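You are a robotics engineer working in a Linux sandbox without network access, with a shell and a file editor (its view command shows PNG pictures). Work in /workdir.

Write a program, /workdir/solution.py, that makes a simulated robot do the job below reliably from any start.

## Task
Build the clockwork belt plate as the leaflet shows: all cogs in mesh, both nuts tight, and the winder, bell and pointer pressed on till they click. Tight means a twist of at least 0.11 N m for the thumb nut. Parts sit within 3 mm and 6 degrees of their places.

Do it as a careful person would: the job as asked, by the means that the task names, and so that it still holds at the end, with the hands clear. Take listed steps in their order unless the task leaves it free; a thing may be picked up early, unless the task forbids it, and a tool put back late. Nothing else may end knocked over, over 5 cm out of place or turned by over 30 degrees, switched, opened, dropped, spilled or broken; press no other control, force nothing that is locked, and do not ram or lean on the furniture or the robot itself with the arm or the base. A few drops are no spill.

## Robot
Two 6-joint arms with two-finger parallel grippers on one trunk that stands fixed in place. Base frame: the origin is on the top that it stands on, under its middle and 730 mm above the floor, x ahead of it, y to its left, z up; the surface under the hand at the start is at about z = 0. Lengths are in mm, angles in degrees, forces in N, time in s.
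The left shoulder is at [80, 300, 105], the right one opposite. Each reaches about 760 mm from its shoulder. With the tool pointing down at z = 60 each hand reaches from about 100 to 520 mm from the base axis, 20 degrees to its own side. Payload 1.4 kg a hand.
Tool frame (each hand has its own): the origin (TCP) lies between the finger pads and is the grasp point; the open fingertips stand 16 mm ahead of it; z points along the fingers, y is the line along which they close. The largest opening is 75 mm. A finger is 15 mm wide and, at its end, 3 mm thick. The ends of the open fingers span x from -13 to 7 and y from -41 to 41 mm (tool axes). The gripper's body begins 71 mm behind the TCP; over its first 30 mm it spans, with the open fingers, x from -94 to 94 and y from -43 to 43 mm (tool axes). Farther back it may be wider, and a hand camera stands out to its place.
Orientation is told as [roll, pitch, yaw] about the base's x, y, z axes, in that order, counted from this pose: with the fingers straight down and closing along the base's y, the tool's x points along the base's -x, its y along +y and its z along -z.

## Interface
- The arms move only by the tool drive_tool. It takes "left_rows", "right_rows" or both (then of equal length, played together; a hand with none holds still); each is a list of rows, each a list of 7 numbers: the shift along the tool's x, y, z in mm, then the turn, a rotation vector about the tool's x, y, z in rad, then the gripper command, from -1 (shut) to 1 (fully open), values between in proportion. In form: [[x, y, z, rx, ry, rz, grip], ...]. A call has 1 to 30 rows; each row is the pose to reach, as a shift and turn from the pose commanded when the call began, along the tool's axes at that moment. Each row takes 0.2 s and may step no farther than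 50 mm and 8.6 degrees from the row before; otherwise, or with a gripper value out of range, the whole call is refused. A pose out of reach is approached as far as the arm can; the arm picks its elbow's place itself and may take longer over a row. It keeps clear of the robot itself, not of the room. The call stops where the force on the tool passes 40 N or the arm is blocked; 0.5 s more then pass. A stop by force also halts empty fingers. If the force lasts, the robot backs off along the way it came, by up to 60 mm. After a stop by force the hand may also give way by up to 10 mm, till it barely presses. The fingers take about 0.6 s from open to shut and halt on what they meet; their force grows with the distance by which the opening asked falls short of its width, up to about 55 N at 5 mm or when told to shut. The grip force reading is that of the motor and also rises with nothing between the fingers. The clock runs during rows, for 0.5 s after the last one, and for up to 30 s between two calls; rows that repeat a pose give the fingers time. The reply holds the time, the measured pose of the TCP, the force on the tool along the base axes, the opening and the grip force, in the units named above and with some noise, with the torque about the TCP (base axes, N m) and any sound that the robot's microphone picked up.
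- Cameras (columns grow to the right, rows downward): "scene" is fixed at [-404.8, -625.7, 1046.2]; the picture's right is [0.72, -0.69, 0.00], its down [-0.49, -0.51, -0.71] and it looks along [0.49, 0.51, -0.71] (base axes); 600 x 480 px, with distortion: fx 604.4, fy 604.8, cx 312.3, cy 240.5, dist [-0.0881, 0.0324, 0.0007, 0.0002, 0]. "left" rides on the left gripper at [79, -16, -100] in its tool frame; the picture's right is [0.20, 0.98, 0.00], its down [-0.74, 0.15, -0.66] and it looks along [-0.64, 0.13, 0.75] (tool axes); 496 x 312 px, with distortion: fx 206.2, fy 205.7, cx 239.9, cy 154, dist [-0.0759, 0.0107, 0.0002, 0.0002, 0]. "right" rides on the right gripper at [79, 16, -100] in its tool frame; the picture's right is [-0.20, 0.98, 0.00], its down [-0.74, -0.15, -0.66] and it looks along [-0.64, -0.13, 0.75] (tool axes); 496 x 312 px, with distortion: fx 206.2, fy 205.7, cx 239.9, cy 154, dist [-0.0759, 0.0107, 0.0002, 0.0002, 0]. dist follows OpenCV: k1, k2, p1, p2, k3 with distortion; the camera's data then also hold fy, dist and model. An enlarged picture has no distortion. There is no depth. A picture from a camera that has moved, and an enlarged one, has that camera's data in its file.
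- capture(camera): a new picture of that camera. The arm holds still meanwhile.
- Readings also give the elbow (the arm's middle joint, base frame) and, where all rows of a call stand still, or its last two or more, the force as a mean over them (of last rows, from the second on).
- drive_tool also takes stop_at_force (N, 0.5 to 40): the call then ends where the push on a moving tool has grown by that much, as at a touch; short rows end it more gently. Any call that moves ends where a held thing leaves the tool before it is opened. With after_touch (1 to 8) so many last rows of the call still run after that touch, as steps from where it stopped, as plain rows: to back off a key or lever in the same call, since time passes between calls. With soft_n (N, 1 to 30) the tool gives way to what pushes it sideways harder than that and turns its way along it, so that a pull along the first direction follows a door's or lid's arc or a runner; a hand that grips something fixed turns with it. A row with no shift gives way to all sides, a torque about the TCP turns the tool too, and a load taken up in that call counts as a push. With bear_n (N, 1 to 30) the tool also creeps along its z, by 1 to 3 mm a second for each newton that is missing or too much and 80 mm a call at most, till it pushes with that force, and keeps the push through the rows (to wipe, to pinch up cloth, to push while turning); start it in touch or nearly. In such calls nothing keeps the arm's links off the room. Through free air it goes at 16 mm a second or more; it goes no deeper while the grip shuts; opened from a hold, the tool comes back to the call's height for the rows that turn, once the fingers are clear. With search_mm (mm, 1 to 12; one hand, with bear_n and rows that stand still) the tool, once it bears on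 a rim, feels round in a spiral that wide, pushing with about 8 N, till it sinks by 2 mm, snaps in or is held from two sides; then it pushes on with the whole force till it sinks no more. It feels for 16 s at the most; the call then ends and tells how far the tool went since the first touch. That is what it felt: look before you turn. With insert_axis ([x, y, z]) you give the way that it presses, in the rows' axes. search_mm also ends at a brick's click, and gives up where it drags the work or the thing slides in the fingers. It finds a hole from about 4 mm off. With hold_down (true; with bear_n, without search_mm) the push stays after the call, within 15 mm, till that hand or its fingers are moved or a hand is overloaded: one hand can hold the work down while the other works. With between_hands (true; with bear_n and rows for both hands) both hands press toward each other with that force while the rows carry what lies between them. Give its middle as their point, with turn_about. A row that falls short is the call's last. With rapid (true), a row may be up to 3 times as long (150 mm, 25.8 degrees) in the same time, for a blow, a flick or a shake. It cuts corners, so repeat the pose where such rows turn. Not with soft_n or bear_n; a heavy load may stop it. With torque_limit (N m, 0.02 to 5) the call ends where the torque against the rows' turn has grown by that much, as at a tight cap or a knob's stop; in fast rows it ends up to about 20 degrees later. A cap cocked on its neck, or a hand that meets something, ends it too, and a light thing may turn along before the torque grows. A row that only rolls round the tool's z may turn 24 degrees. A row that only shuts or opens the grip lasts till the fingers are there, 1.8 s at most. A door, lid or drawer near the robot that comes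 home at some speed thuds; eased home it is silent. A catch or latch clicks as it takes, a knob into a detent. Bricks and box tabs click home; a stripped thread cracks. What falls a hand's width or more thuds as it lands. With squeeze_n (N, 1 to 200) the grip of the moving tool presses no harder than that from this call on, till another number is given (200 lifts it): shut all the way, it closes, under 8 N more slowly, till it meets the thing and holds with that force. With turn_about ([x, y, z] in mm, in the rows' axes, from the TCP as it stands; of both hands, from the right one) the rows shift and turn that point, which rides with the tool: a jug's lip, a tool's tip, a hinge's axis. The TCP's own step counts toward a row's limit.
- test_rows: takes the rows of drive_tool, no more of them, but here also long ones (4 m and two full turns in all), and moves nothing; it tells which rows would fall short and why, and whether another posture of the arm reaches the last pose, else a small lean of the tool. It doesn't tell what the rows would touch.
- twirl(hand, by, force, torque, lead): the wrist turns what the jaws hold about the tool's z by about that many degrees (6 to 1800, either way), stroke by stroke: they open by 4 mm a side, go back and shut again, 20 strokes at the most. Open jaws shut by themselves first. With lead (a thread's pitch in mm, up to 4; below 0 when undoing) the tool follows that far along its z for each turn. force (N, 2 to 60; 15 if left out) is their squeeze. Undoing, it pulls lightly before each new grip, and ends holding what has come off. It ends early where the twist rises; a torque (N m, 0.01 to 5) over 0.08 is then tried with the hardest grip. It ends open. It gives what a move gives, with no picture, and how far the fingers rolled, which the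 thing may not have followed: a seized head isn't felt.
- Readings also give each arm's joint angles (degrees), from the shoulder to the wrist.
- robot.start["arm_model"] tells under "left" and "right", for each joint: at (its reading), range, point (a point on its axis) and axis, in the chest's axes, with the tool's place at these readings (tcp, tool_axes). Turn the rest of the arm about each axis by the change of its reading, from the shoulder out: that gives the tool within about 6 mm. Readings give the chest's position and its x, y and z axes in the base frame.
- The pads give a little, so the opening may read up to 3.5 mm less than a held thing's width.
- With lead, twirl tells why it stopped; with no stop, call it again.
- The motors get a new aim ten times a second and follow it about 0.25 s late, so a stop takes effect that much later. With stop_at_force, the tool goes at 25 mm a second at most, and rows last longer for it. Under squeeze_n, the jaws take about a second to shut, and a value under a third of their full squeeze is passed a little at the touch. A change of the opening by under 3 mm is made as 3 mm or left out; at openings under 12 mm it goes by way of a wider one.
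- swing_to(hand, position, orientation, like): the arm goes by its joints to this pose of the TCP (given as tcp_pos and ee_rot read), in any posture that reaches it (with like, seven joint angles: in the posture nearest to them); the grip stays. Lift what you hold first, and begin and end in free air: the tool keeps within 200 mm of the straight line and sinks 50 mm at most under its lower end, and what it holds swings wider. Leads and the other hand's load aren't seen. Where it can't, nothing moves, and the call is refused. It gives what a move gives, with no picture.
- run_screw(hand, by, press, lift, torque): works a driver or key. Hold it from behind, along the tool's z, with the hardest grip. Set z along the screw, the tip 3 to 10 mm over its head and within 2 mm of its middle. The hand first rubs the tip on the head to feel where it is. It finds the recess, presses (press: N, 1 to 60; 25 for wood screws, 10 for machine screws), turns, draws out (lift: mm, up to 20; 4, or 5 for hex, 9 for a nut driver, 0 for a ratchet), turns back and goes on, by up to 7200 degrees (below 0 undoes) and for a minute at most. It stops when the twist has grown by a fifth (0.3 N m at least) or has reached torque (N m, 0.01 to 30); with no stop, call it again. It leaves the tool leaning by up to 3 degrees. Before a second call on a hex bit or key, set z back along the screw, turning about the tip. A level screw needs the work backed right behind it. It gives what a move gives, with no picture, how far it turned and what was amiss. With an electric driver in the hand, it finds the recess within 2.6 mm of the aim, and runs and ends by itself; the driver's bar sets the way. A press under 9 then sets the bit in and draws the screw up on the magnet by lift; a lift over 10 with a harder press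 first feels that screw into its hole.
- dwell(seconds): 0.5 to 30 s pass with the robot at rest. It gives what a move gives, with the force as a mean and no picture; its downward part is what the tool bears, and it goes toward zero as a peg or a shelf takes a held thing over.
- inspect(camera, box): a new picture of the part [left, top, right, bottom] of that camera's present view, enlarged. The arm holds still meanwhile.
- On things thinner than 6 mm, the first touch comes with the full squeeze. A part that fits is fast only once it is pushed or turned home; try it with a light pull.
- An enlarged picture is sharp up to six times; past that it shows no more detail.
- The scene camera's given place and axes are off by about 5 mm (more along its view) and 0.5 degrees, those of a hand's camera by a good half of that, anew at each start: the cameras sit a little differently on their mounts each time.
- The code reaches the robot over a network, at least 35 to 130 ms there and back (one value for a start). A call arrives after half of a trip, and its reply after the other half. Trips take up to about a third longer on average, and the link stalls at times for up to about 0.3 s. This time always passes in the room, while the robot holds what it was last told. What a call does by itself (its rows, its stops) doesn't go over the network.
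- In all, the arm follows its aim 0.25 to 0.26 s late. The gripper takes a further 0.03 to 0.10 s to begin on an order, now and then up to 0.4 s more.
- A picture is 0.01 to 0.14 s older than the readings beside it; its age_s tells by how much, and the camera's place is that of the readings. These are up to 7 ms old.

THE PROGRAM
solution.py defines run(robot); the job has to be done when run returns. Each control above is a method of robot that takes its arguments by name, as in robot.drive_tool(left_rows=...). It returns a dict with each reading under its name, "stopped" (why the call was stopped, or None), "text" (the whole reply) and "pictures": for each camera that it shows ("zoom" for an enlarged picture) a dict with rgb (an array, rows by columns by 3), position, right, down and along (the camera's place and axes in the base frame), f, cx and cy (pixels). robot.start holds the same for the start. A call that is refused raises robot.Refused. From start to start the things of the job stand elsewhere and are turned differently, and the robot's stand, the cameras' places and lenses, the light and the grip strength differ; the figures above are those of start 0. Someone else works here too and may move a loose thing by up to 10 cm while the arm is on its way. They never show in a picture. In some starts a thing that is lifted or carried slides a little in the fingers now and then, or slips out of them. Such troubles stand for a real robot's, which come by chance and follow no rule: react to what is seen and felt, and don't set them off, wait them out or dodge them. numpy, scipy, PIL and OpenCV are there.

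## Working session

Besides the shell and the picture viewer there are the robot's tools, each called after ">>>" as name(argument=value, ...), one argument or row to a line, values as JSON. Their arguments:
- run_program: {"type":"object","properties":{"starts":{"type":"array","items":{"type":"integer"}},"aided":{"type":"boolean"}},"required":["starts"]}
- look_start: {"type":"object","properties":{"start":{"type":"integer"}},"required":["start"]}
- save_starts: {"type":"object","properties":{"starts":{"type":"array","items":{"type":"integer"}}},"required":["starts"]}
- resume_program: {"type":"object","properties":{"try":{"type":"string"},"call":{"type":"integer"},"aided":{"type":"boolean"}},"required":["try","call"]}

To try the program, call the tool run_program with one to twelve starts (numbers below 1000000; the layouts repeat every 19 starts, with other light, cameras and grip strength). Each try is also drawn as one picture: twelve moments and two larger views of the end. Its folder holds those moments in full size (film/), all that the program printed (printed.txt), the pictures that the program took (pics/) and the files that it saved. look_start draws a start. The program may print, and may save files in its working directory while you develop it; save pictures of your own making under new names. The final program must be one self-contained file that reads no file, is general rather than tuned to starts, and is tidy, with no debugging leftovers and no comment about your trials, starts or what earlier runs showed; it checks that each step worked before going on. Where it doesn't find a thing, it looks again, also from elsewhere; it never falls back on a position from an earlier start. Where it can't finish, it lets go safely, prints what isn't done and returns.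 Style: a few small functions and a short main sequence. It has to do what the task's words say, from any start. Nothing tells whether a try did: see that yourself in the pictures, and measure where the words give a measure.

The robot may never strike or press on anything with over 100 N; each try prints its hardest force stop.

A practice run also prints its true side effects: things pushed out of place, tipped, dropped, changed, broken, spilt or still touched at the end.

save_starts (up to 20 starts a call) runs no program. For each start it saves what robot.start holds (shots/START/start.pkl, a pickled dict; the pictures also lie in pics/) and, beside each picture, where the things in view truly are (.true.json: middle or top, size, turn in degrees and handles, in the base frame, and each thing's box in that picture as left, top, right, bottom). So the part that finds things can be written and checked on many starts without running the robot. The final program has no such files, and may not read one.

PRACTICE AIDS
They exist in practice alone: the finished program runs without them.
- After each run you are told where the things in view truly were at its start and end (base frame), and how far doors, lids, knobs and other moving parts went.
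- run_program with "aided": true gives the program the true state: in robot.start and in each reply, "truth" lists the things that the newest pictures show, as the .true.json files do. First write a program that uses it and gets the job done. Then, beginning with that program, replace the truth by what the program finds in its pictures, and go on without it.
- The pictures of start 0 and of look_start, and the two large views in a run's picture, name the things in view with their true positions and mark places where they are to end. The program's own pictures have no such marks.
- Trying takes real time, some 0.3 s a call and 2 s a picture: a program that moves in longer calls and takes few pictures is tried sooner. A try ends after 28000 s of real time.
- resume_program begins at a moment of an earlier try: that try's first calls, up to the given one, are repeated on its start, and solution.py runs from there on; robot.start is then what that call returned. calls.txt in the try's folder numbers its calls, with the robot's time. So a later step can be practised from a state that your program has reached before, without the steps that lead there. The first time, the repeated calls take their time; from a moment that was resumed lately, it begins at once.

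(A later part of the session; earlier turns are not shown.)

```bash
    pose,share=_fh(view,part,expected,*a,**k); n=_shot(view,part.shape,pose,'held '+part.name); _keep(n,view,expected=expected,found=pose,name=part.name)
    print('   ',n,'%.2f'%share,None if pose is None else np.r_[pose[:3,3]-expected[:3,3],to_vector(inv(expected)@pose)[3:]]); return pose,share
_fp=find_plate
def find_plate(view,shape,guesses,reach,*a,**k):
    pose,share=_fp(view,shape,guesses,reach,*a,**k)
    if reach<=15:
        n=_shot(view,shape,pose,'plate'); print('   ',n,'%.2f'%share,to_vector(pose),len(projected(view,shape,pose)[0]))
    return pose,share
_fq=find_part
def find_part(view,part,plate,spots,reach,*a,**k):
    pose,share=_fq(view,part,plate,spots,reach,*a,**k)
    if reach>15:
        n='scene '+part.name
        if view.focal<2000 and view.eye[2]<500: n=_shot(view,part.shape,pose,'loose '+part.name); _keep(n,view,spots=spots,plate=plate,found=pose,name=part.name)
        print('   ',n,'%.2f'%share,None if pose is None else (pose[:3,3],round(tilt(pose),1)))
    return pose,share
_se=search
def search(bench,view,*a,**k):
    if view.eye[2]>500 and not os.path.exists('mosaic.pkl'): _keep('mosaic',view,plate=bench.plate)
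    return _se(bench,view,*a,**k)
_cal=calibrate
def calibrate(bench,arm):
    _cal(bench,arm); print('    errors',arm.hand,arm.errors,[apply(arm.mount,t)-FINGERTIP for t in arm.finger_sightings])
class Counted:
    def __init__(s,robot,n=0): s.r,s.n,s.start,s.Refused=robot,n,robot.start,robot.Refused
    def __getattr__(s,name):
        f=getattr(s.r,name)
        def call(**k):
            r=f(**k); s.n+=1
            extra=[l for l in r['text'].split('\n') if not l.startswith(('left','right','time:','chest'))]
            if name not in('inspect','capture') and (extra or r.get('stopped')): print('    !',s.n,name,r.get('stopped'),extra)
            return r
        return call
def save_state(bench,i):
    r=bench.robot; bench.robot=None
    for a in bench.arms: a.robot=None
    st=dict(plate=bench.plate,parts=[(p.pose,p.fitted) for p in bench.parts],arms=[dict(a.__dict__) for a in bench.arms],n=r.n,i=i,start=r.start,extra={k:v for k,v in bench.__dict__.items() if k not in('robot','parts','arms','plate')})
    pickle.dump(st,open(f'state{i:02d}.pkl','wb')); bench.robot=r
    for a in bench.arms: a.robot=r
    print(f'== step {i} {bench.parts[i].name if i<15 else ""}: call {r.n}, {time.time()-_T0:.0f} s')
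def load_state(robot,path):
    st=pickle.load(open(path,'rb')); r=Counted(robot,st['n']); r.start=st['start']
    b=Bench.__new__(Bench); b.robot,b.parts,b.plate,b.arms=r,leaflet(),st['plate'],[]; b.__dict__.update(st['extra'])
    for p,(T,f) in zip(b.parts,st['parts']): p.pose,p.fitted=T,f
    for d in st['arms']:
        a=Arm.__new__(Arm); a.__dict__.update(d); a.robot=r; b.arms.append(a)
    return b,st['i']
E
cat > dev/m1.py <<'E'
def run(robot):
    bench=Bench(Counted(robot)); survey(bench)
    for i,part in enumerate(bench.parts[:10]):
        save_state(bench,i); fit(bench,part)
    save_state(bench,10)
E
python3 build.py a b c d e f g h i dev/log.py dev/m1.py && cd dev && cat > t_plan.py <<'E'
from lib import *
class FakeArm(Arm):
    def __init__(s,hand): s.hand=hand; s.lens=np.eye(4); s.set_errors(np.zeros(15)); s.goal=np.zeros(6)
def layout(n):
    th={}
    for c in('scene','left','right'):
        for t in json.load(open(f'../shots/{n}/pics/000_{c}.true.json'))['things']: th[(t['name'],tuple(t['centre']))]=t
    th=list(th.values()); b=Bench.__new__(Bench); b.parts=leaflet(); b.arms=[FakeArm(h) for h in SIDE]
    c=[t for t in th if 'plate' in t['name']][0]['centre']; b.plate=shift(c[0]+1.1,c[1]-.5)
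    for p in b.parts:
        t=next((t for t in th if t['name']==p.name),None)
        if t is None: continue
        th.remove(t); c=t['centre']; z=t['foot_top_z'][0]
        if t['tilt']>5 and p.kind!='winder': z=9
        p.pose=shift(c[0],c[1],z)@turn(Z,t['yaw']+(90 if p.kind in('bar','winder') else 0))
        if p.kind=='winder': p.pose=p.pose@ON_ITS_SIDE
    return b
if __name__=='__main__':
  for n in map(int,sys.argv[1:]):
    b=layout(n); out=[]; t0=time.time()
    for p in b.parts:
        if p.pose is not None:
            c=[plan_fitting(b,a,p) for a in b.arms]; k=int(np.argmin([x[0] for x in c])); s='%s %s%.0f'%(p.kind[:3],'LR'[k],c[k][0])
            if c[k][0]>25:
                try: a,tg=plan_relay(b,p); s+=' relay %s%.0f'%(a.hand[0],plan(b,a,p,tg,22)[0]); p.pose=tg[0]; s+='+%.0f'%min(plan_fitting(b,a,p)[0] for a in b.arms)
                except Exception as e: s+=' FAIL '+str(p.pose[:2,3])
            out.append(s)
        p.pose=b.plate@home(p,list(home_yaws(p))[0]); p.fitted=True
    print(n,'%.0fs'%(time.time()-t0),', '.join(out))
E
timeout 500 python3 t_plan.py 9 16 0
```

```text
9 2s col L1, cog L2, cog L0, cog L0, cog L0, cog L0, cog R2, pil L3, pil L3, bar L9, nut L2, nut L5, poi L8, bel L2, win Linf relay r4+10
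16 2s col L6, cog R3, cog L2, cog L2, cog L1, cog L0, cog R0, pil L3, pil L3, bar L7, nut L0, nut R3, poi R5, bel L2, win Linf relay r3+10
0 2s col L3, cog R3, cog L6, cog L2, cog L1, cog L0, cog R0, pil L1, pil L4, bar L7, nut L3, nut R3, poi R5, bel L2
```

```bash
cd /workdir && ls && wc -l src/*.py dev/*.py && cat build.py && cat src/a_geom.py src/b_view.py
```

```text
build.py
dev
pics
runs
shots
solution.py
src
start0
tools_m.py
view
  118 src/a_geom.py
   83 src/b_view.py
  152 src/c_shape.py
  108 src/d_kit.py
  175 src/e_arm.py
  129 src/f_find.py
  131 src/g_bench.py
  118 src/h_plan.py
  173 src/i_skill.py
   17 dev/c1.py
   58 dev/c2.py
   36 dev/c3.py
   25 dev/calarm.py
   20 dev/calarm2.py
   35 dev/calplate.py
   25 dev/calplate2.py
   39 dev/dims.py
   17 dev/dims2.py
   45 dev/e1.py
   20 dev/e2.py
   27 dev/e3.py
   40 dev/e4.py
   14 dev/fing.py
   25 dev/fing2.py
   48 dev/kin.py
   46 dev/lib.py
   62 dev/log.py
    5 dev/m1.py
   18 dev/misc.py
   12 dev/t2.py
   18 dev/t_find.py
   29 dev/t_plan.py
   87 dev/vis0.py
 1955 total
import sys,glob
parts=sys.argv[1:]
out=[]
for p in parts:
    if len(p)==1: p=glob.glob(f'/workdir/src/{p}_*.py')[0]
    out.append(open(p).read().rstrip('\n'))
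open('/workdir/solution.py','w').write('\n\n\n'.join(out)+'\n')
"""Builds the clockwork belt plate. Lengths are in mm, angles in degrees, poses are 4 x 4."""
import functools
import itertools
import math
import time
from dataclasses import dataclass, replace

import cv2
import numpy as np
from scipy import fft
from scipy.optimize import least_squares
from scipy.spatial.transform import Rotation

# ---------------------------------------------------------------- geometry

X, Y, Z = np.eye(3)
inv = np.linalg.inv
norm = np.linalg.norm


class Trouble(Exception):
    """A step did not work."""


def shift(x=0.0, y=0.0, z=0.0):
    T = np.eye(4)
    T[:3, 3] = x, y, z
    return T


def turn(axis, angle):
    T = np.eye(4)
    T[:3, :3] = cv2.Rodrigues(math.radians(angle) * np.asarray(axis, float))[0]
    return T


def from_vector(v):
    """The pose for a shift and a rotation vector."""
    return shift(*v[:3]) @ turn(v[3:], 1)


def to_vector(T):
    return np.r_[T[:3, 3], Rotation.from_matrix(T[:3, :3]).as_rotvec(degrees=True)]


def apply(T, points):
    return points @ T[:3, :3].T + T[:3, 3]


def at(T, position):
    """The pose T, moved to another position."""
    return shift(*(position - T[:3, 3])) @ T


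def heading(T):
    return math.degrees(math.atan2(T[1, 0], T[0, 0]))


def tilt(T):
    return math.degrees(math.acos(np.clip(T[2, 2], -1, 1)))


def wrap(angle, period=360):
    return (angle + period / 2) % period - period / 2


def unit(v):
    return v / (norm(v, axis=-1, keepdims=True) + 1e-9)


# ---------------------------------------------------------------- kinematics

SIDE = {"left": 1, "right": -1}
DOWN = turn(Y, 180)
SHOULDER, UPPER_ARM, FOREARM, BEND, WRIST = 20.0, 264.0, 252.24, 13.76, 74.0
FLANGE = shift(44.0, 0, 166.3)
LOWEST = np.array([-148, -88, 2, -88, 2, -118.0])
HIGHEST = np.array([173, 118, 175, 88, 178, 118.0])


def arm_base(hand):
    return np.array([60, 300 * SIDE[hand], 105.0])


def forward(hand, q):
    """The tool's pose for six joint angles."""
    s = SIDE[hand]
    a, b = math.radians(q[1]), math.radians(q[1] + q[2] - BEND)
    wrist = shift(SHOULDER + UPPER_ARM * math.sin(a) + FOREARM * math.sin(b), 0,
                  UPPER_ARM * math.cos(a) + FOREARM * math.cos(b))
    return (shift(*arm_base(hand)) @ turn(Z, -s * q[0]) @ wrist @ turn(Y, sum(q[1:4]) - 180)
            @ shift(z=-WRIST) @ turn(X, s * (q[4] - 90)) @ turn(Z, s * q[5]) @ DOWN @ FLANGE)


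def inverse(hand, T):
    """The joint angles for a tool pose; beyond the arm's length the elbow comes out straight."""
    s = SIDE[hand]
    w = T[:3, 3] - T[:3, :3] @ FLANGE[:3, 3] - arm_base(hand)
    yaw = math.degrees(math.atan2(w[1], w[0]))
    R = turn(Z, -yaw) @ T @ DOWN
    pitch, side, roll = math.atan2(R[0, 2], R[2, 2]), -math.asin(R[1, 2]), math.atan2(R[1, 0], R[1, 1])
    r, h = math.hypot(w[0], w[1]) - SHOULDER + WRIST * math.sin(pitch), w[2] + WRIST * math.cos(pitch)
    c = min(1, max(-1, (r * r + h * h - UPPER_ARM ** 2 - FOREARM ** 2) / (2 * UPPER_ARM * FOREARM)))
    lift = math.atan2(r, h) - math.atan2(FOREARM * math.sqrt(1 - c * c), UPPER_ARM + FOREARM * c)
    q2, q3 = math.degrees(lift), math.degrees(math.acos(c)) + BEND
    return np.array([-s * yaw, q2, q3, math.degrees(pitch) + 180 - q2 - q3,
                     90 + s * math.degrees(side), s * math.degrees(roll)])


def slack(q):
    """How far the joints are from their limits and the elbow from straight."""
    return min((q - LOWEST).min(), (HIGHEST - q).min(), q[2] - BEND - 15)


def tool_reading(reply, hand):
    T = shift(*reply[hand + "_tcp_pos"])
    T[:3, :3] = Rotation.from_euler("xyz", reply[hand + "_ee_rot"], degrees=True).as_matrix()
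    return T @ DOWN
# ---------------------------------------------------------------- pictures

class View:
    """A picture without distortion, with its camera's pose, focal length and centre."""

    def __init__(self, rgb, pose, focal, centre):
        self.rgb, self.pose, self.focal, self.centre = rgb, pose, focal, centre
        self.smooth = cv2.GaussianBlur(np.sqrt(rgb.astype(np.float32) + 8), (0, 0), 0.8)
        self.covered = (rgb.max(axis=2) == 0).astype(np.uint8)
        self.screens = []  # each tells which points, given in the camera's frame, it hides

    @property
    def eye(self):
        return self.pose[:3, 3]

    def pixels(self, points):
        local = apply(inv(self.pose), points)
        return local[..., :2] / np.maximum(local[..., 2:], 1) * self.focal + self.centre

    def shows(self, pixels):
        return sample(1 - self.covered, pixels.reshape(-1, 1, 2)).ravel() > 0

    def grain(self, point):
        """The width of a pixel at that point."""
        return apply(inv(self.pose), point)[2] / self.focal

    def edges(self, pixels, normals, reach):
        """For each pixel: how far along its normal the best edge lies, and how strong it is."""
        steps = np.arange(-reach - 1, reach + 1.01, 0.5)
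        lines = pixels[:, None] + steps[:, None] * normals[:, None]
        along = (normals[:, ::-1] * [1, -1])[:, None]
        colour = sum(sample(self.smooth, lines + k * along) for k in (-1, 0, 1)) / 3
        slope, steps = norm(colour[:, 2:] - colour[:, :-2], axis=2), steps[2:-2]
        before, here, after = slope[:, :-2], slope[:, 1:-1], slope[:, 2:]
        peaks = here * (here >= after) * (here > before)
        best = np.arange(len(pixels)), (peaks * np.exp(-(steps / reach) ** 2)).argmax(axis=1)
        vertex = (before - after)[best] / ((before + after - 2 * here)[best] - 1e-9)
        return steps[best[1]] + np.clip(vertex / 4, -0.5, 0.5), peaks[best]


def sample(image, pixels):
    return cv2.remap(image, pixels.astype(np.float32), None, cv2.INTER_LINEAR)


def camera_pose(picture):
    T = shift(*picture["position"])
    T[:3, :3] = Rotation.from_matrix(np.column_stack([picture[k] for k in ("right", "down", "along")])).as_matrix()
    return T


def photograph(robot, camera, pose, points, zoom):
    """One view of all the points, put together from enlarged pictures."""
    lens = robot.start["pictures"][camera]
    size = np.array(lens["rgb"].shape[1::-1])
    local = apply(inv(pose), points)
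    rays = local[:, :2] / np.maximum(local[:, 2:], 1)
    r2 = (rays ** 2).sum(axis=1, keepdims=True)
    spots = rays * (1 + lens["dist"][0] * r2 + lens["dist"][1] * r2 ** 2) * lens["f"] + [lens["cx"], lens["cy"]]
    hull = cv2.convexHull(np.clip(spots, 0, size).astype(np.float32))
    low, span = hull.min(axis=(0, 1)), np.ptp(hull, axis=(0, 1))
    count = np.maximum(np.ceil(span * zoom / size - 0.25), 1).astype(int)
    tile = size * np.clip(((span / count + 4) / size).max(), 1 / 6, 1)
    tiles = []
    for index in np.ndindex(*count):
        corner = np.clip(low + (np.array(index) + 0.5) * span / count - tile / 2, 0, size - tile)
        frame = (corner + tile * [[0, 0], [1, 0], [1, 1], [0, 1]]).astype(np.float32)
        if not tiles or cv2.intersectConvexConvex(hull, frame)[0] > 0:
            box = [int(round(v)) for v in (*corner, *(corner + tile))]
            tiles.append(robot.inspect(camera=camera, box=box)["pictures"]["zoom"])
    return View(*stitch(tiles, pose))


def stitch(tiles, pose):
    focal = max(t["f"] for t in tiles)
    spans = np.array([[(np.array(corner) - [t["cx"], t["cy"]]) * focal / t["f"]
                       for corner in ((0, 0), t["rgb"].shape[1::-1])] for t in tiles])
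    centre = -spans[:, 0].min(axis=0)
    width, height = np.round(spans[:, 1].max(axis=0) + centre).astype(int)
    rgb = np.zeros((height, width, 3), np.uint8)
    for t, span in zip(tiles, spans):
        warp = np.column_stack([np.eye(2) * focal / t["f"], span[0] + centre])
        cv2.warpAffine(np.maximum(t["rgb"], 1), warp, (width, height), rgb, borderMode=cv2.BORDER_TRANSPARENT)
    return rgb, pose, focal, centre
```

```bash
cd /workdir && cat src/c_shape.py src/d_kit.py
```

```text
# ---------------------------------------------------------------- shapes

class Shape:
    """A thing's sharp edges and its round bodies, which have outlines and hide what is behind them."""

    def __init__(self, edges=(), bodies=()):
        self.edges = np.vstack([np.zeros((0, 6)), *edges])  # rows of point and direction
        self.bodies = list(bodies)  # (frame at the foot, lower radius, upper radius, height, smooth)

    def __add__(self, other):
        return Shape([self.edges, other.edges], self.bodies + other.bodies)

    def placed(self, T):
        return Shape([move_edges(T, self.edges)], [(T @ frame, *rest) for frame, *rest in self.bodies])

    def seen_from(self, eye):
        edges = [self.edges]
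        for frame, r0, r1, height, smooth in self.bodies:
            x, y, z = apply(inv(frame), eye)
            sine = (r0 + (r1 - r0) * z / height) / (math.hypot(x, y) + 1e-9)
            if smooth and height > 2 and abs(sine) < 1:
                for a in math.atan2(y, x) + np.array([1, -1]) * math.acos(sine):
                    ends = [(r * math.cos(a), r * math.sin(a), h) for r, h in ((r0, 0), (r1, height))]
                    edges.append(move_edges(frame, path(ends)))
        edges = np.vstack(edges)
        return edges[~self.hides(edges[:, :3], eye)]

    def hides(self, points, eye):
        hidden = np.zeros(len(points), bool)
        for frame, r0, r1, height, _ in self.bodies:
            start = apply(inv(frame), points)
            ray = apply(inv(frame), eye) - start
            ends = np.sort(([0.05, height - 0.05] - start[:, 2:]) / ray[:, 2:], axis=1).clip(0, 1)
            nearest = -(start * ray)[:, :2].sum(axis=1) / (ray[:, :2] ** 2).sum(axis=1)
            inside = start + nearest.clip(*ends.T)[:, None] * ray
            radius = r0 + (r1 - r0) * inside[:, 2] / height
            hidden |= (ends[:, 1] > ends[:, 0]) & (norm(inside[:, :2], axis=1) < radius - 0.05)
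        return hidden


def move_edges(T, edges):
    return np.hstack([apply(T, edges[:, :3]), edges[:, 3:] @ T[:3, :3].T])


def path(corners, spacing=1.2):
    edges = []
    for a, b in itertools.pairwise(np.array(corners, float)):
        count = max(1, round(norm(b - a) / spacing))
        edges += [np.r_[a + (b - a) * (k + 0.5) / count, unit(b - a)] for k in range(count)]
    return np.array(edges)


def circle(radius, z):
    a = np.linspace(0, 2 * np.pi, 12 + 4 * int(radius), endpoint=False)
    return np.column_stack([radius * np.cos(a), radius * np.sin(a), z + 0 * a, -np.sin(a), np.cos(a), 0 * a])


def body(r0, z0, r1, z1, smooth=True):
    return shift(z=z0), r0, r1, z1 - z0, smooth


def sleeve(radius, bottom, top, bore=None):
    rims = [circle(radius, bottom), circle(radius, top)] + ([circle(bore, top)] if bore else [])
    return Shape(rims, [body(radius, bottom, radius, top)])


def match_poses(view, plane, reach, shape, poses, grain=0.6):
    """Slides the shape along a plane's x and y, within reach; gives the best (score, pose) for each pose."""
    grain = max(grain, view.grain(plane[:3, 3]))
    eye, drawings = apply(inv(plane), view.eye), []
    for pose in poses:
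        edges = move_edges(inv(plane) @ pose, shape.seen_from(apply(inv(pose), view.eye)))
        start, end = ((eye + (points - eye) * eye[2] / (eye[2] - points[:, 2:]))[:, :2] / grain
                      for points in (edges[:, :3], edges[:, :3] + 0.01 * edges[:, 3:]))
        drawings.append((start.round().astype(int), (unit(end - start) @ [1, 1j]) ** 2))
    steps = int(reach / grain)
    half = min(400, steps + max(abs(spots).max() for spots, _ in drawings) + 3)
    size = cv2.getOptimalDFTSize(2 * half)
    field = fft.fft2(edge_directions(view, plane @ shift(-half * grain, -half * grain), grain, size))
    results = []
    for pose, (spots, directions) in zip(poses, drawings):
        template = np.zeros((size, size), np.complex64)
        np.add.at(template, tuple(spots.T[::-1] % size), directions / len(spots))
        scores = fft.ifft2(field * fft.fft2(template).conj()).real
        scores = scores[half - steps:half + steps + 1, half - steps:half + steps + 1]
        cell = np.array(np.unravel_index(scores.argmax(), scores.shape))[::-1]
        results.append((scores.max(), shift(*plane[:3, :2] @ (cell - steps) * grain) @ pose))
    return results


def facing(view, point):
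    """The plane through a point that is square to the line of sight."""
    up = unit(view.eye - point)
    side = unit(np.cross(view.pose[:3, 1], up))
    plane = shift(*point)
    plane[:3, :3] = np.column_stack([side, np.cross(up, side), up])
    return plane


def edge_directions(view, plane, grain, size):
    """The view, laid flat on a plane, as complex numbers that hold twice the angle of its edges."""
    cells = np.dstack([*np.mgrid[:2 * size, :2 * size][::-1] - 0.5, np.zeros((2 * size, 2 * size))])
    pixels = view.pixels(apply(plane, cells * grain / 2))
    image = cv2.resize(sample(view.smooth, pixels), (size, size), interpolation=cv2.INTER_AREA)
    shown = cv2.erode(sample(1 - view.covered, pixels[::2, ::2]), np.ones((5, 5)))
    slope = (cv2.Sobel(image, -1, 0, 1) - 1j * cv2.Sobel(image, -1, 1, 0)) / 8
    field = shown * (slope ** 2).sum(axis=2) / ((abs(slope) ** 2).sum(axis=2) + 0.25 ** 2)
    return cv2.GaussianBlur(np.dstack([field.real, field.imag]), (0, 0), 1.0) @ np.array([1, 1j], np.complex64)


def projected(view, shape, pose):
    """The edge points of a shape that the view shows, their pixels and the edges' normals there."""
    edges = move_edges(pose, shape.seen_from(apply(inv(pose), view.eye)))
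    pixels = view.pixels(edges[:, :3])
    normals = unit(view.pixels(edges[:, :3] + 0.01 * edges[:, 3:]) - pixels)[:, ::-1] * [1, -1]
    shown = view.shows(pixels + 3 * normals) & view.shows(pixels - 3 * normals)
    for hides in view.screens:
        shown &= ~hides(apply(inv(view.pose), edges[:, :3]))
    return edges[shown, :3], pixels[shown], normals[shown]


def agreement(view, shape, pose):
    """For each edge point that is shown: 1 if the view has such an edge there, about 0 if not."""
    _, pixels, normals = projected(view, shape, pose)
    if len(pixels) < 12:
        return np.zeros(1)
    steps = np.stack([normals, normals[:, ::-1] * [1, -1]], axis=1)
    slopes = sample(view.smooth, pixels[:, None] + steps) - sample(view.smooth, pixels[:, None] - steps)
    across, along = (slopes ** 2).sum(axis=2).T
    return (across - along) / (across + along + 0.5 ** 2)


def refine(view, shape, guess, doubt, reaches=(1.6, 1.0, 0.6, 0.5)):
    """Fits a pose to the view's edges; doubt is that of the guess, in shift and turn along the world's axes."""
    change, pose = np.zeros(6), guess
    for reach in reaches:
        points, pixels, normals = projected(view, shape, pose)
        if len(points) < 12:
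            break
        grain = view.grain(points.mean(axis=0))
        window = max(1.5, reach / grain)
        offsets, strengths = view.edges(pixels, normals, round(window))
        across = np.column_stack([((view.pixels(points + 0.01 * axis) - pixels) * normals).sum(axis=1) / 0.01
                                  for axis in (X, Y, Z)])
        slopes = np.hstack([across, np.radians(np.cross(points - pose[:3, 3], across))])
        wanted, prior = offsets + slopes @ change, np.diag(1 / np.square(doubt))
        trust = np.minimum(strengths / 0.5, 1) ** 2 * (grain / (0.06 + grain / 5)) ** 2 * min(1, 30 / len(points))
        for _ in range(4):
            weights = trust / (1 + ((wanted - slopes @ change) / (0.5 * window)) ** 2) ** 2
            change = np.linalg.solve(slopes.T * weights @ slopes + prior, slopes.T * weights @ wanted)
        pose = at(turn(change[3:], 1) @ guess, guess[:3, 3] + change[:3])
    return pose
# ---------------------------------------------------------------- the kit

# Places on the plate are told from its middle, with x away from the robot and z from the table.
BOARD_TOP, PLATE_TOP, WASHER_TOP, BAR_TOP = 9.0, 19.5, 19.8, 52.5
BOARD_MIDDLE, BOARD_HALF = np.array([52.0, 0.5]), np.array([165.0, 430.0])
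FIXTURES = [(75, -247, 5, 19)] + [(137 + x, y, 6, 19) for x in (-13, 13) for y in (-56, 56)]  # x, y, radius, top
PINS = {"left post": (31, 86.5, 63.0), "right post": (31, -65.5, 63.0),
        "back left": (31, 49.5, 52.9), "back middle": (31, 4, 52.9), "back right": (31, -29, 52.9),
        "front left": (-14.26, 54.21, 48.0), "front middle": (-13.82, -36.95, 48.0),
        "front right": (-18.05, -77.21, 48.0)}
BAR_MIDDLE = 10.5


@dataclass(eq=False)
class Part:
    name: str
    kind: str
    shape: Shape
    radius: float
    height: float
    width: float  # between the pads
    grip_height: float  # of the fingertips over its foot
    pin: str
    seat: float  # height of its foot once it is fitted
    period: float = 0  # the turn after which it looks alike; 0 if it is round
    yaw_step: float = 360
    pose: np.ndarray = None
    fitted: bool = False


def plate_shape():
    shape = Shape()
    for name, (x, y, top) in PINS.items():
        pin = Shape([circle(1.82, top), circle(2.98, top - 1.37)], [body(2.98, WASHER_TOP, 2.98, top - 1.37)])
        if "post" not in name:
            pin += Shape([circle(8.04, WASHER_TOP)])
        shape += pin.placed(shift(x, y))
    for x, y in (-43.0, 92.48), (-46.96, 0.39), (-44.99, -91.58), (43.05, -93.52):
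        shape += Shape([circle(2.02, 19.7)]).placed(shift(x, y))
    return shape


def wheel(teeth, top):
    pitch = 1.25 * teeth
    root = pitch - 3.05
    flank = np.array([(root + 0.3, 1.38 + 0.017 * teeth, top), (pitch - 0.3, 1.2 + 0.017 * teeth, top),
                      (pitch + 2.15, 0.5, top)])
    gap = move_edges(turn(Z, 180 / teeth), path([(root, -1.2, top), (root, 1.2, top)]))
    tooth = np.vstack([path(flank, 1.6), path(flank * [1, -1, 1], 1.6), path([flank[2], flank[2] * [1, -1, 1]]), gap])
    return Shape([move_edges(turn(Z, 360 * k / teeth), tooth) for k in range(teeth)],
                 [body(root, top - 6, root, top, smooth=False)])


def cog(name, wheels, height, pin, seat=WASHER_TOP):
    """A cog from its wheels that show from above, each as (teeth, top), the largest first."""
    teeth, deck = wheels[0][0], wheels[-1][1]
    shape = sum((wheel(*w) for w in wheels), sleeve(8, deck, height - 0.15, 3.12))
    return Part(name, "cog", shape, 1.25 * teeth + 2.2, height, 16, deck + 1.5, pin, seat, 360 / teeth, 90 / teeth)


def spacer(name, kind, height, grip_height, pin, seat):
    shape = sleeve(7, 0.4, height - 0.4) + Shape([circle(3.15, height - 1)])
    return Part(name, kind, shape, 7, height, 14, grip_height, pin, seat)


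def bridge_bar():
    shape = Shape([path([(9, 88, 5), (9, -88, 5), (-9, -88, 5), (-9, 88, 5), (9, 88, 5)], 2.5)])
    for x, y, _ in PINS.values():
        if x > 0:
            shape += Shape([circle(3.6, 5)]).placed(shift(y=y - BAR_MIDDLE))
    for y in range(-80, 81, 10):
        shape += Shape([], [body(8.9, 0, 8.9, 5, smooth=False)]).placed(shift(y=y))
    return Part("bridge bar", "bar", shape, 88, 5, 18, -2.5, "left post", BAR_TOP - 5, 360, 1.5)


def thumb_nut(pin):
    return Part("thumb nut", "nut", sleeve(11.7, 3.7, 13, 3.25), 12, 13, 23.5, 3.5, pin, BAR_TOP)


def pointer():
    tail = [path([(7, 2.55 * s, 2.3), (19.5, 0.3 * s, 2.3)]) for s in (1, -1)]
    shape = sleeve(7, 0, 10.2) + Shape([circle(5.1, 13), *tail], [body(7, 10.2, 5.1, 13)])
    return Part("red pointer", "pointer", shape, 21, 13, 14, 3.5, "front right", 38.0, 360, 12)


def bell():
    shape = Shape([circle(16.9, 0), circle(14, 14)], [body(16.9, 0, 16.9, 9), body(16.9, 9, 14, 14, smooth=False)])
    return Part("silver bell", "bell", shape, 17, 18, 34, 1.5, "front middle", 38.0)


def winder():
    wing = sleeve(9.7, -2, 2, 4.42) + Shape([circle(4.42, -2)])
    shape = sum((wing.placed(shift(0, y, 22.8) @ turn(Y, 90)) for y in (-10.05, 10.05)), sleeve(6, 0, 10.9))
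    return Part("butterfly winder", "winder", shape, 33, 33, 39.5, 19.0, "front left", 38.0, 360, 7)


def leaflet():
    """The parts, in the order of the leaflet's steps."""
    return [spacer("cream collar", "collar", 10, 2, "back middle", WASHER_TOP),
            cog("large gold cog", [(24, 6)], 18, "front left"),
            cog("copper double cog", [(20, 16)], 26, "back left"),
            cog("gold double cog", [(16, 6), (10, 16)], 26, "back right"),
            cog("middle silver cog", [(16, 6)], 16, "back middle", WASHER_TOP + 10),
            cog("single copper cog", [(20, 6)], 18, "front middle"),
            cog("small silver cog", [(12, 6)], 18, "front right"),
            spacer("black pillar", "pillar", 28, 19, "left post", PLATE_TOP),
            spacer("black pillar", "pillar", 28, 19, "right post", PLATE_TOP),
            bridge_bar(), thumb_nut("left post"), thumb_nut("right post"), pointer(), bell(), winder()]
```

```bash
cd /workdir && cat src/e_arm.py src/f_find.py
```

```text
# ---------------------------------------------------------------- arms

FRICTION = np.array([0.5, 0.85, 0.8, 0.62, 0.75, 0.7])  # how far each joint trails its aim, at first guess
NOT_WORTH_IT = np.array([0.08, 0.1, 0.1, 0.15, 0.2, 0.3])  # no joint turns back for less
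RUN_UP = np.array([0.7, 0, 0, 0, 1.5, 1.2])  # keeps the joints sliding that a descent leaves at rest
CRUISE = 115.0
FINGERTIP = np.array([7.0, 0, 16])
# A finger, from its root to its tip: the tool's z, the x of its back and its thickness.
FINGER = np.array([(-70, -94, 32), (-55, -94, 30), (-40, -62, 22), (-22, -43, 12), (-11.2, -32, 7.6), (16, -5, 2.8)])


def finger_at(z):
    return np.interp(z, FINGER[:, 0], FINGER[:, 1]), np.interp(z, FINGER[:, 0], FINGER[:, 2])


def finger_outline(opening):
    edges = np.vstack([path([(7, 2.97, 15), (7, 7.64, -11.2), (7, 12, -22)]),
                       path([(7, 0.9, 15.7), (7, 1.5, 16), (7, 2.1, 16), (7, 2.7, 15.6)], 0.15)])
    edges[:, 1] += opening / 2
    return Shape([edges, edges * [1, -1, 1, 1, -1, 1]])


def behind_fingers(points, mount, opening):
    """Which points, given in the camera's frame, the gripper hides."""
    along = np.geomspace(0.01, 0.8, 40)[:, None, None]
    x, y, z = apply(mount, points * (1 - along * 130 / np.maximum(norm(points, axis=1, keepdims=True), 130))).T
    far = apply(mount, unit(points) * np.linspace(60, 150, 40)[:, None, None]).T
    nearer = np.linspace(60, 150, 40) < norm(points, axis=1, keepdims=True)
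    x, y, z = (np.hstack([a, np.where(nearer, b, 99)]) for a, b in zip((x, y, z), far))
    back, thickness = finger_at(z)
    side = abs(y) - opening / 2
    return ((x < 7.4) & (x > back) & (z < 16.4) & (((side > -0.4) & (side < thickness + 0.4)) | (z < -58))).any(axis=1)


class Arm:
    """One arm. Its poses are true ones: the readings, corrected by what its camera has seen."""

    def __init__(self, robot, hand):
        self.robot, self.hand, self.opening = robot, hand, 75.0
        self.note(robot.start)
        self.rest, self.trail = np.r_[-135, self.q[1:]], np.array([-FRICTION, FRICTION])
        self.lens = inv(tool_reading(robot.start, hand)) @ camera_pose(robot.start["pictures"][hand])
        self.plate_sightings, self.finger_sightings, self.heard = [], [], []
        self.set_errors(np.zeros(15))
        self.sync()

    def note(self, reply):
        self.reply, self.q = reply, inverse(self.hand, tool_reading(reply, self.hand))
        return reply

    def set_errors(self, errors):
        self.errors, self.offsets = errors, errors[:6]
        self.stand = shift(*errors[6:8]) @ turn(Z, errors[8])
        self.mount = self.lens @ from_vector(errors[9:])

    def pose_at(self, q):
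        return self.stand @ forward(self.hand, q + self.offsets)

    def joints_for(self, pose):
        return inverse(self.hand, inv(self.stand) @ pose) - self.offsets

    @property
    def pose(self):
        return self.pose_at(self.q)

    @property
    def width(self):
        return self.reply[self.hand + "_grip_width"]

    def fit_errors(self):
        """Finds the joints' and the camera's errors from where the plate and the fingers were seen."""
        def misfit(errors):
            self.set_errors(errors)
            gaps = [to_vector(inv(self.pose_at(q)) @ camera @ inv(self.mount)) / [0.7, 0.7, 0.7, 0.25, 0.25, 0.3]
                    for q, camera in self.plate_sightings]
            gaps += [(apply(self.mount, tip) - FINGERTIP) / 0.4 for tip in self.finger_sightings]
            return np.concatenate([*gaps, errors / [2, 2, 2, 2, 2, 2, 10, 10, 0.7, 3, 3, 3, 0.3, 0.3, 0.3]])
        self.set_errors(least_squares(misfit, self.errors, loss="soft_l1").x)

    def sync(self):
        """Makes the present pose the commanded one, as after a call that moved it by its own rule."""
        T = forward(self.hand, self.q)
        angles = Rotation.from_matrix((T @ DOWN)[:3, :3]).as_euler("xyz", degrees=True)
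        self.aim = self.goal = self.q
        self.note(self.robot.swing_to(hand=self.hand, position=T[:3, 3].tolist(), orientation=angles.tolist()))

    def rows(self, aims):
        start = inv(forward(self.hand, self.aim))
        steps = [to_vector(start @ forward(self.hand, aim)) for aim in aims]
        return {self.hand + "_rows": [np.r_[step[:3], np.radians(step[3:]), self.opening / 37.5 - 1].tolist()
                                      for step in steps]}

    def send(self, aims, **options):
        """Drives through these joint aims, a row each."""
        for first in range(0, len(aims), 30):
            self.note(self.robot.drive_tool(**self.rows(aims[first:first + 30]), **options))
            self.aim = aims[first:first + 30][-1]
            if self.reply["stopped"] or "out of reach" in self.reply["text"]:
                reason = self.reply["stopped"] or "out of reach"
                self.sync()
                raise Trouble(f"the {self.hand} arm stopped: {reason}")

    def move(self, route, speed=35.0, rest=1, free=True):
        """Takes the joints through a route, aiming ahead by their friction; speed is in mm a row."""
        aims, run = [self.aim], np.zeros(6)
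        for goal in route:
            lead, run = aims[-1] - self.goal, goal - self.goal
            moving = (run * lead > 0) | (abs(run) > NOT_WORTH_IT)
            turning = moving & ((run * lead <= 0) | (abs(lead) < FRICTION / 4))
            lead = np.where(turning, np.where(run > 0, self.trail[1], self.trail[0]), lead)
            start, self.goal = self.goal + lead, np.where(moving, goal, self.goal)
            aims += [start] * int(turning.any())
            aims += list(np.linspace(start, self.goal + lead, 1 + row_count(self.hand, start, self.goal + lead, speed))[1:])
        self.send(aims[1:] + aims[-1:] * rest)
        if free:
            for side, sliding in enumerate((run < -0.5, run > 0.5)):
                self.trail[side] += 0.3 * sliding * np.clip(self.aim - self.q - self.trail[side], -0.5, 0.5)

    def slide(self, pose, speed=5.0, rest=1):
        """Goes straight to a pose close by."""
        start = self.pose_at(self.goal)
        step = to_vector(inv(start) @ pose)
        count = 1 + int(norm(step) / 12)
        self.move([self.joints_for(start @ from_vector(step * (k + 1) / count)) for k in range(count)], speed, rest, False)

    def lift(self, height, speed=12.0):
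        self.slide(shift(z=height) @ self.pose_at(self.goal), speed, rest=0)

    def approach(self, goal, rise=14.0, points=(FINGERTIP,), tolerance=1.0, tries=4):
        """Comes down to a pose with a run-up, again and again till these points of the tool are in place."""
        q = self.joints_for(goal)
        start = self.joints_for(shift(z=rise) @ goal) - RUN_UP
        for _ in range(tries):
            self.move([start, q], speed=7)
            gaps = apply(self.pose, np.array(points)) - apply(goal, np.array(points))
            if norm(gaps * [1, 1, 0.4], axis=1).max() < tolerance:
                return

    def raised(self, pose, height=CRUISE):
        """The pose at that height at least, leaning outwards as far as the arm needs it to."""
        position = np.r_[pose[:2, 3], max(height, pose[2, 3])]
        hinge = np.cross(unit((position - arm_base(self.hand)) * [1, 1, 0]), Z)
        options = [self.joints_for(at(turn(hinge, lean) @ pose, position)) for lean in range(0, 61, 3)]
        return max(options, key=lambda q: min(slack(q), 3))

    def travel(self, q):
        """Goes up, across and down to these joint angles."""
        start, end = self.raised(self.pose_at(self.goal)), self.raised(self.pose_at(q))
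        across = [self.raised(self.pose_at(between), CRUISE - 3) for between in np.linspace(start, end, 4)[1:-1]]
        self.move([start, *across, end, q])

    def park(self):
        if abs(self.goal - self.rest).max() > 5:
            start = self.raised(self.pose_at(self.goal))
            self.move([start, np.r_[min(start[0], 20), self.rest[1:]], self.rest], speed=42, rest=0)

    def set_opening(self, opening, **options):
        self.opening = min(75.0, opening)
        self.send([self.aim] * 2, **options)

    def look(self, points, grain=0.25):
        """A view of the points by the hand's camera, with pixels about that wide."""
        time.sleep(0.2)
        camera = self.pose @ self.mount
        depth = apply(inv(camera), points)[:, 2].mean()
        zoom = np.clip(depth / grain / self.robot.start["pictures"][self.hand]["f"], 1, 6)
        view = photograph(self.robot, self.hand, camera, points, zoom)
        view.screens.append(functools.partial(behind_fingers, mount=self.mount, opening=self.width))
        return view


def row_count(hand, start, end, speed):
    poses = [forward(hand, q) for q in np.linspace(start, end, 5)]
    steps = np.array([to_vector(inv(a) @ b) for a, b in itertools.pairwise(poses)])
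    return max(1, math.ceil(4 * max(norm(steps[:, :3], axis=1).max() / speed, norm(steps[:, 3:], axis=1).max() / 7.5)))
# ---------------------------------------------------------------- finding things

SURE = 0.5  # the share of its edges that a thing has to show
ON_ITS_SIDE = shift(-14, 0, 8.4) @ turn(Y, 102)  # how the winder lies


def ground(plate, points):
    """The height of the table, the board, the plate or the leaflet under each point."""
    local = apply(inv(plate), points)[..., :2]
    height = np.where((abs(local - BOARD_MIDDLE) < BOARD_HALF).all(axis=-1), BOARD_TOP, 0)
    height = np.where((abs(local) < [56, 105]).all(axis=-1), PLATE_TOP, height)
    return np.maximum(height, np.where(abs(local[..., 1]) < 215, (local[..., 0] - 226) / 0.79, 0))


def grid(low, high, pitch):
    """The middles of cells no wider than pitch that fill a rectangle."""
    counts = np.ceil((np.array(high) - low) / pitch).astype(int)
    return [np.r_[low + (np.array(cell) + 0.5) * (np.array(high) - low) / counts, 0] for cell in np.ndindex(*counts)]


def corners(low, high):
    return np.array(list(itertools.product(*zip(low, high))), float)


def best_matches(matches, count):
    return [pose for _, pose in sorted(matches, key=lambda match: -match[0])[:count]]


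def find_plate(view, shape, guesses, reach, yaws, doubt):
    """The plate's pose near one of the guesses, and the share of its edges that is seen."""
    matches = []
    for guess in guesses:
        plane = guess @ shift(z=30) if reach > 15 else facing(view, apply(guess, 30 * Z))
        matches += match_poses(view, plane, reach, shape, [guess @ turn(Z, yaw) for yaw in yaws], 0.7)
    if reach > 15:
        return find_plate(view, shape, best_matches(matches, 2), 8, np.arange(-2, 2.1, 0.5), doubt)
    pose = refine(view, shape, best_matches(matches, 1)[0], doubt, (2.5, 2, 1.5, 1, 0.7, 0.6))
    return pose, agreement(view, shape, pose).mean()


def resting_poses(part, plate, spot, reach):
    """The ways a part may rest near a spot: flat, or across the board's edge."""
    offset = apply(inv(plate), spot)[:2] - BOARD_MIDDLE
    rests = [shift(z=19.0 if part.kind == "bar" else min(BOARD_TOP, ground(plate, spot)))]
    for axis in 0, 1:
        if part.kind != "bar" and abs(abs(offset[axis]) - BOARD_HALF[axis]) < reach + 10:
            hinge = np.cross(Z, plate[:3, axis]) * np.sign(offset[axis])
            rests += [shift(z=5) @ turn(hinge, angle) for angle in ((-28, 28) if part.kind == "winder" else (12, 21))]
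    yaws = np.arange(0, part.period or 1, part.yaw_step)
    if part.kind == "bar":
        yaws = heading(plate) + np.arange(-6, 7, part.yaw_step)
    posture = ON_ITS_SIDE if part.kind == "winder" else np.eye(4)
    return [shift(*spot[:2]) @ rest @ turn(Z, yaw) @ posture for rest in rests for yaw in yaws]


def has_colour(view, part, pose):
    """Tells the three small round parts apart, which have the same outline from above."""
    if part.kind not in ("collar", "pillar", "pointer"):
        return True
    axis = np.linspace(0.1, 1, 6) * part.height
    points = np.vstack([circle(5.2, z)[:, :3] for z in axis])
    red, green, blue = np.median(sample(view.rgb, view.pixels(apply(pose, points))[None])[0], axis=0) + 5
    if red > 1.7 * green and red > 1.7 * blue and red > 60:
        return part.kind == "pointer"
    return part.kind == ("collar" if green > 75 else "pillar")


def best_fit(view, part, poses, doubt):
    """Refines the poses and gives the one that shows most of the part's edges, with that share."""
    best = None, 0.0
    for pose in poses:
        if part.name == "gold double cog":  # its two wheels line up only twice in a turn
            pose = refine(view, part.shape, pose, doubt)
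            pose = max((pose @ turn(Z, k * part.period) for k in range(8)),
                       key=lambda T: agreement(view, part.shape, T).mean())
        pose = refine(view, part.shape, pose, doubt)
        share = agreement(view, part.shape, pose).mean()
        if share > best[1] and has_colour(view, part, pose):
            best = pose, share
    return best


def grounded(view, part, plate, pose):
    """Slides a part along the line of sight till it rests on what is under it."""
    if part.kind == "bar":
        return pose
    posture = ON_ITS_SIDE if part.kind == "winder" else np.eye(4)
    for _ in range(2):
        base = pose @ inv(posture)
        height = min(BOARD_TOP, ground(plate, base[:3, 3])) if tilt(base) < 7 else BOARD_TOP / 2
        ray = base[:3, 3] - view.eye
        pose = shift(*ray * (height - base[2, 3]) / ray[2]) @ pose
    return pose


def find_part(view, part, plate, spots, reach, doubt):
    """The pose of a loose part within reach of one of the spots, and the share of its edges that is seen."""
    matches = []
    for spot in spots:
        poses = resting_poses(part, plate, spot, reach)
        middle = np.r_[spot[:2], poses[0][2, 3] + min(part.height / 2, 8)]
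        if view.shows(view.pixels(middle + corners([-reach, -reach, 0], [reach, reach, 0]) * 0.7)).any():
            found = match_poses(view, shift(*middle), reach, part.shape, poses)
            matches += sorted(found, key=lambda match: -match[0])[:1 if reach > 15 else 3]
    poses = best_matches(matches, 8)
    if reach > 15:
        return find_part(view, part, plate, [centre(part, pose) for pose in poses], 12, doubt)
    return best_fit(view, part, [grounded(view, part, plate, pose) for pose in poses], doubt)


def centre(part, pose):
    return apply(pose, Z * (part.height / 2 if part.kind == "winder" else 0))


def cover(view, shape, pose):
    """Takes a thing that is known out of the search."""
    outline = cv2.convexHull(view.pixels(apply(pose, shape.edges[:, :3])).astype(np.int32))
    cv2.fillConvexPoly(view.covered, outline, 1)
    cv2.polylines(view.covered, [outline], True, 1, 3)


def find_held(view, part, expected, doubt=(3, 3, 3, 4, 4, 15), pitch_axis=None):
    """The pose of a part that is close to where it is expected, and the share of its edges that is seen."""
    yaws = np.arange(-2, 2) * part.yaw_step if part.period else [0]
    poses = [expected @ turn(Z, yaw) for yaw in yaws]
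    if pitch_axis is not None:
        poses = [at(turn(pitch_axis, pitch) @ pose, pose[:3, 3]) for pose in poses for pitch in (-9, 0, 9)]
    plane = facing(view, apply(expected, part.height / 2 * Z))
    return best_fit(view, part, best_matches(match_poses(view, plane, 8, part.shape, poses, 0.4), 3), doubt)
```

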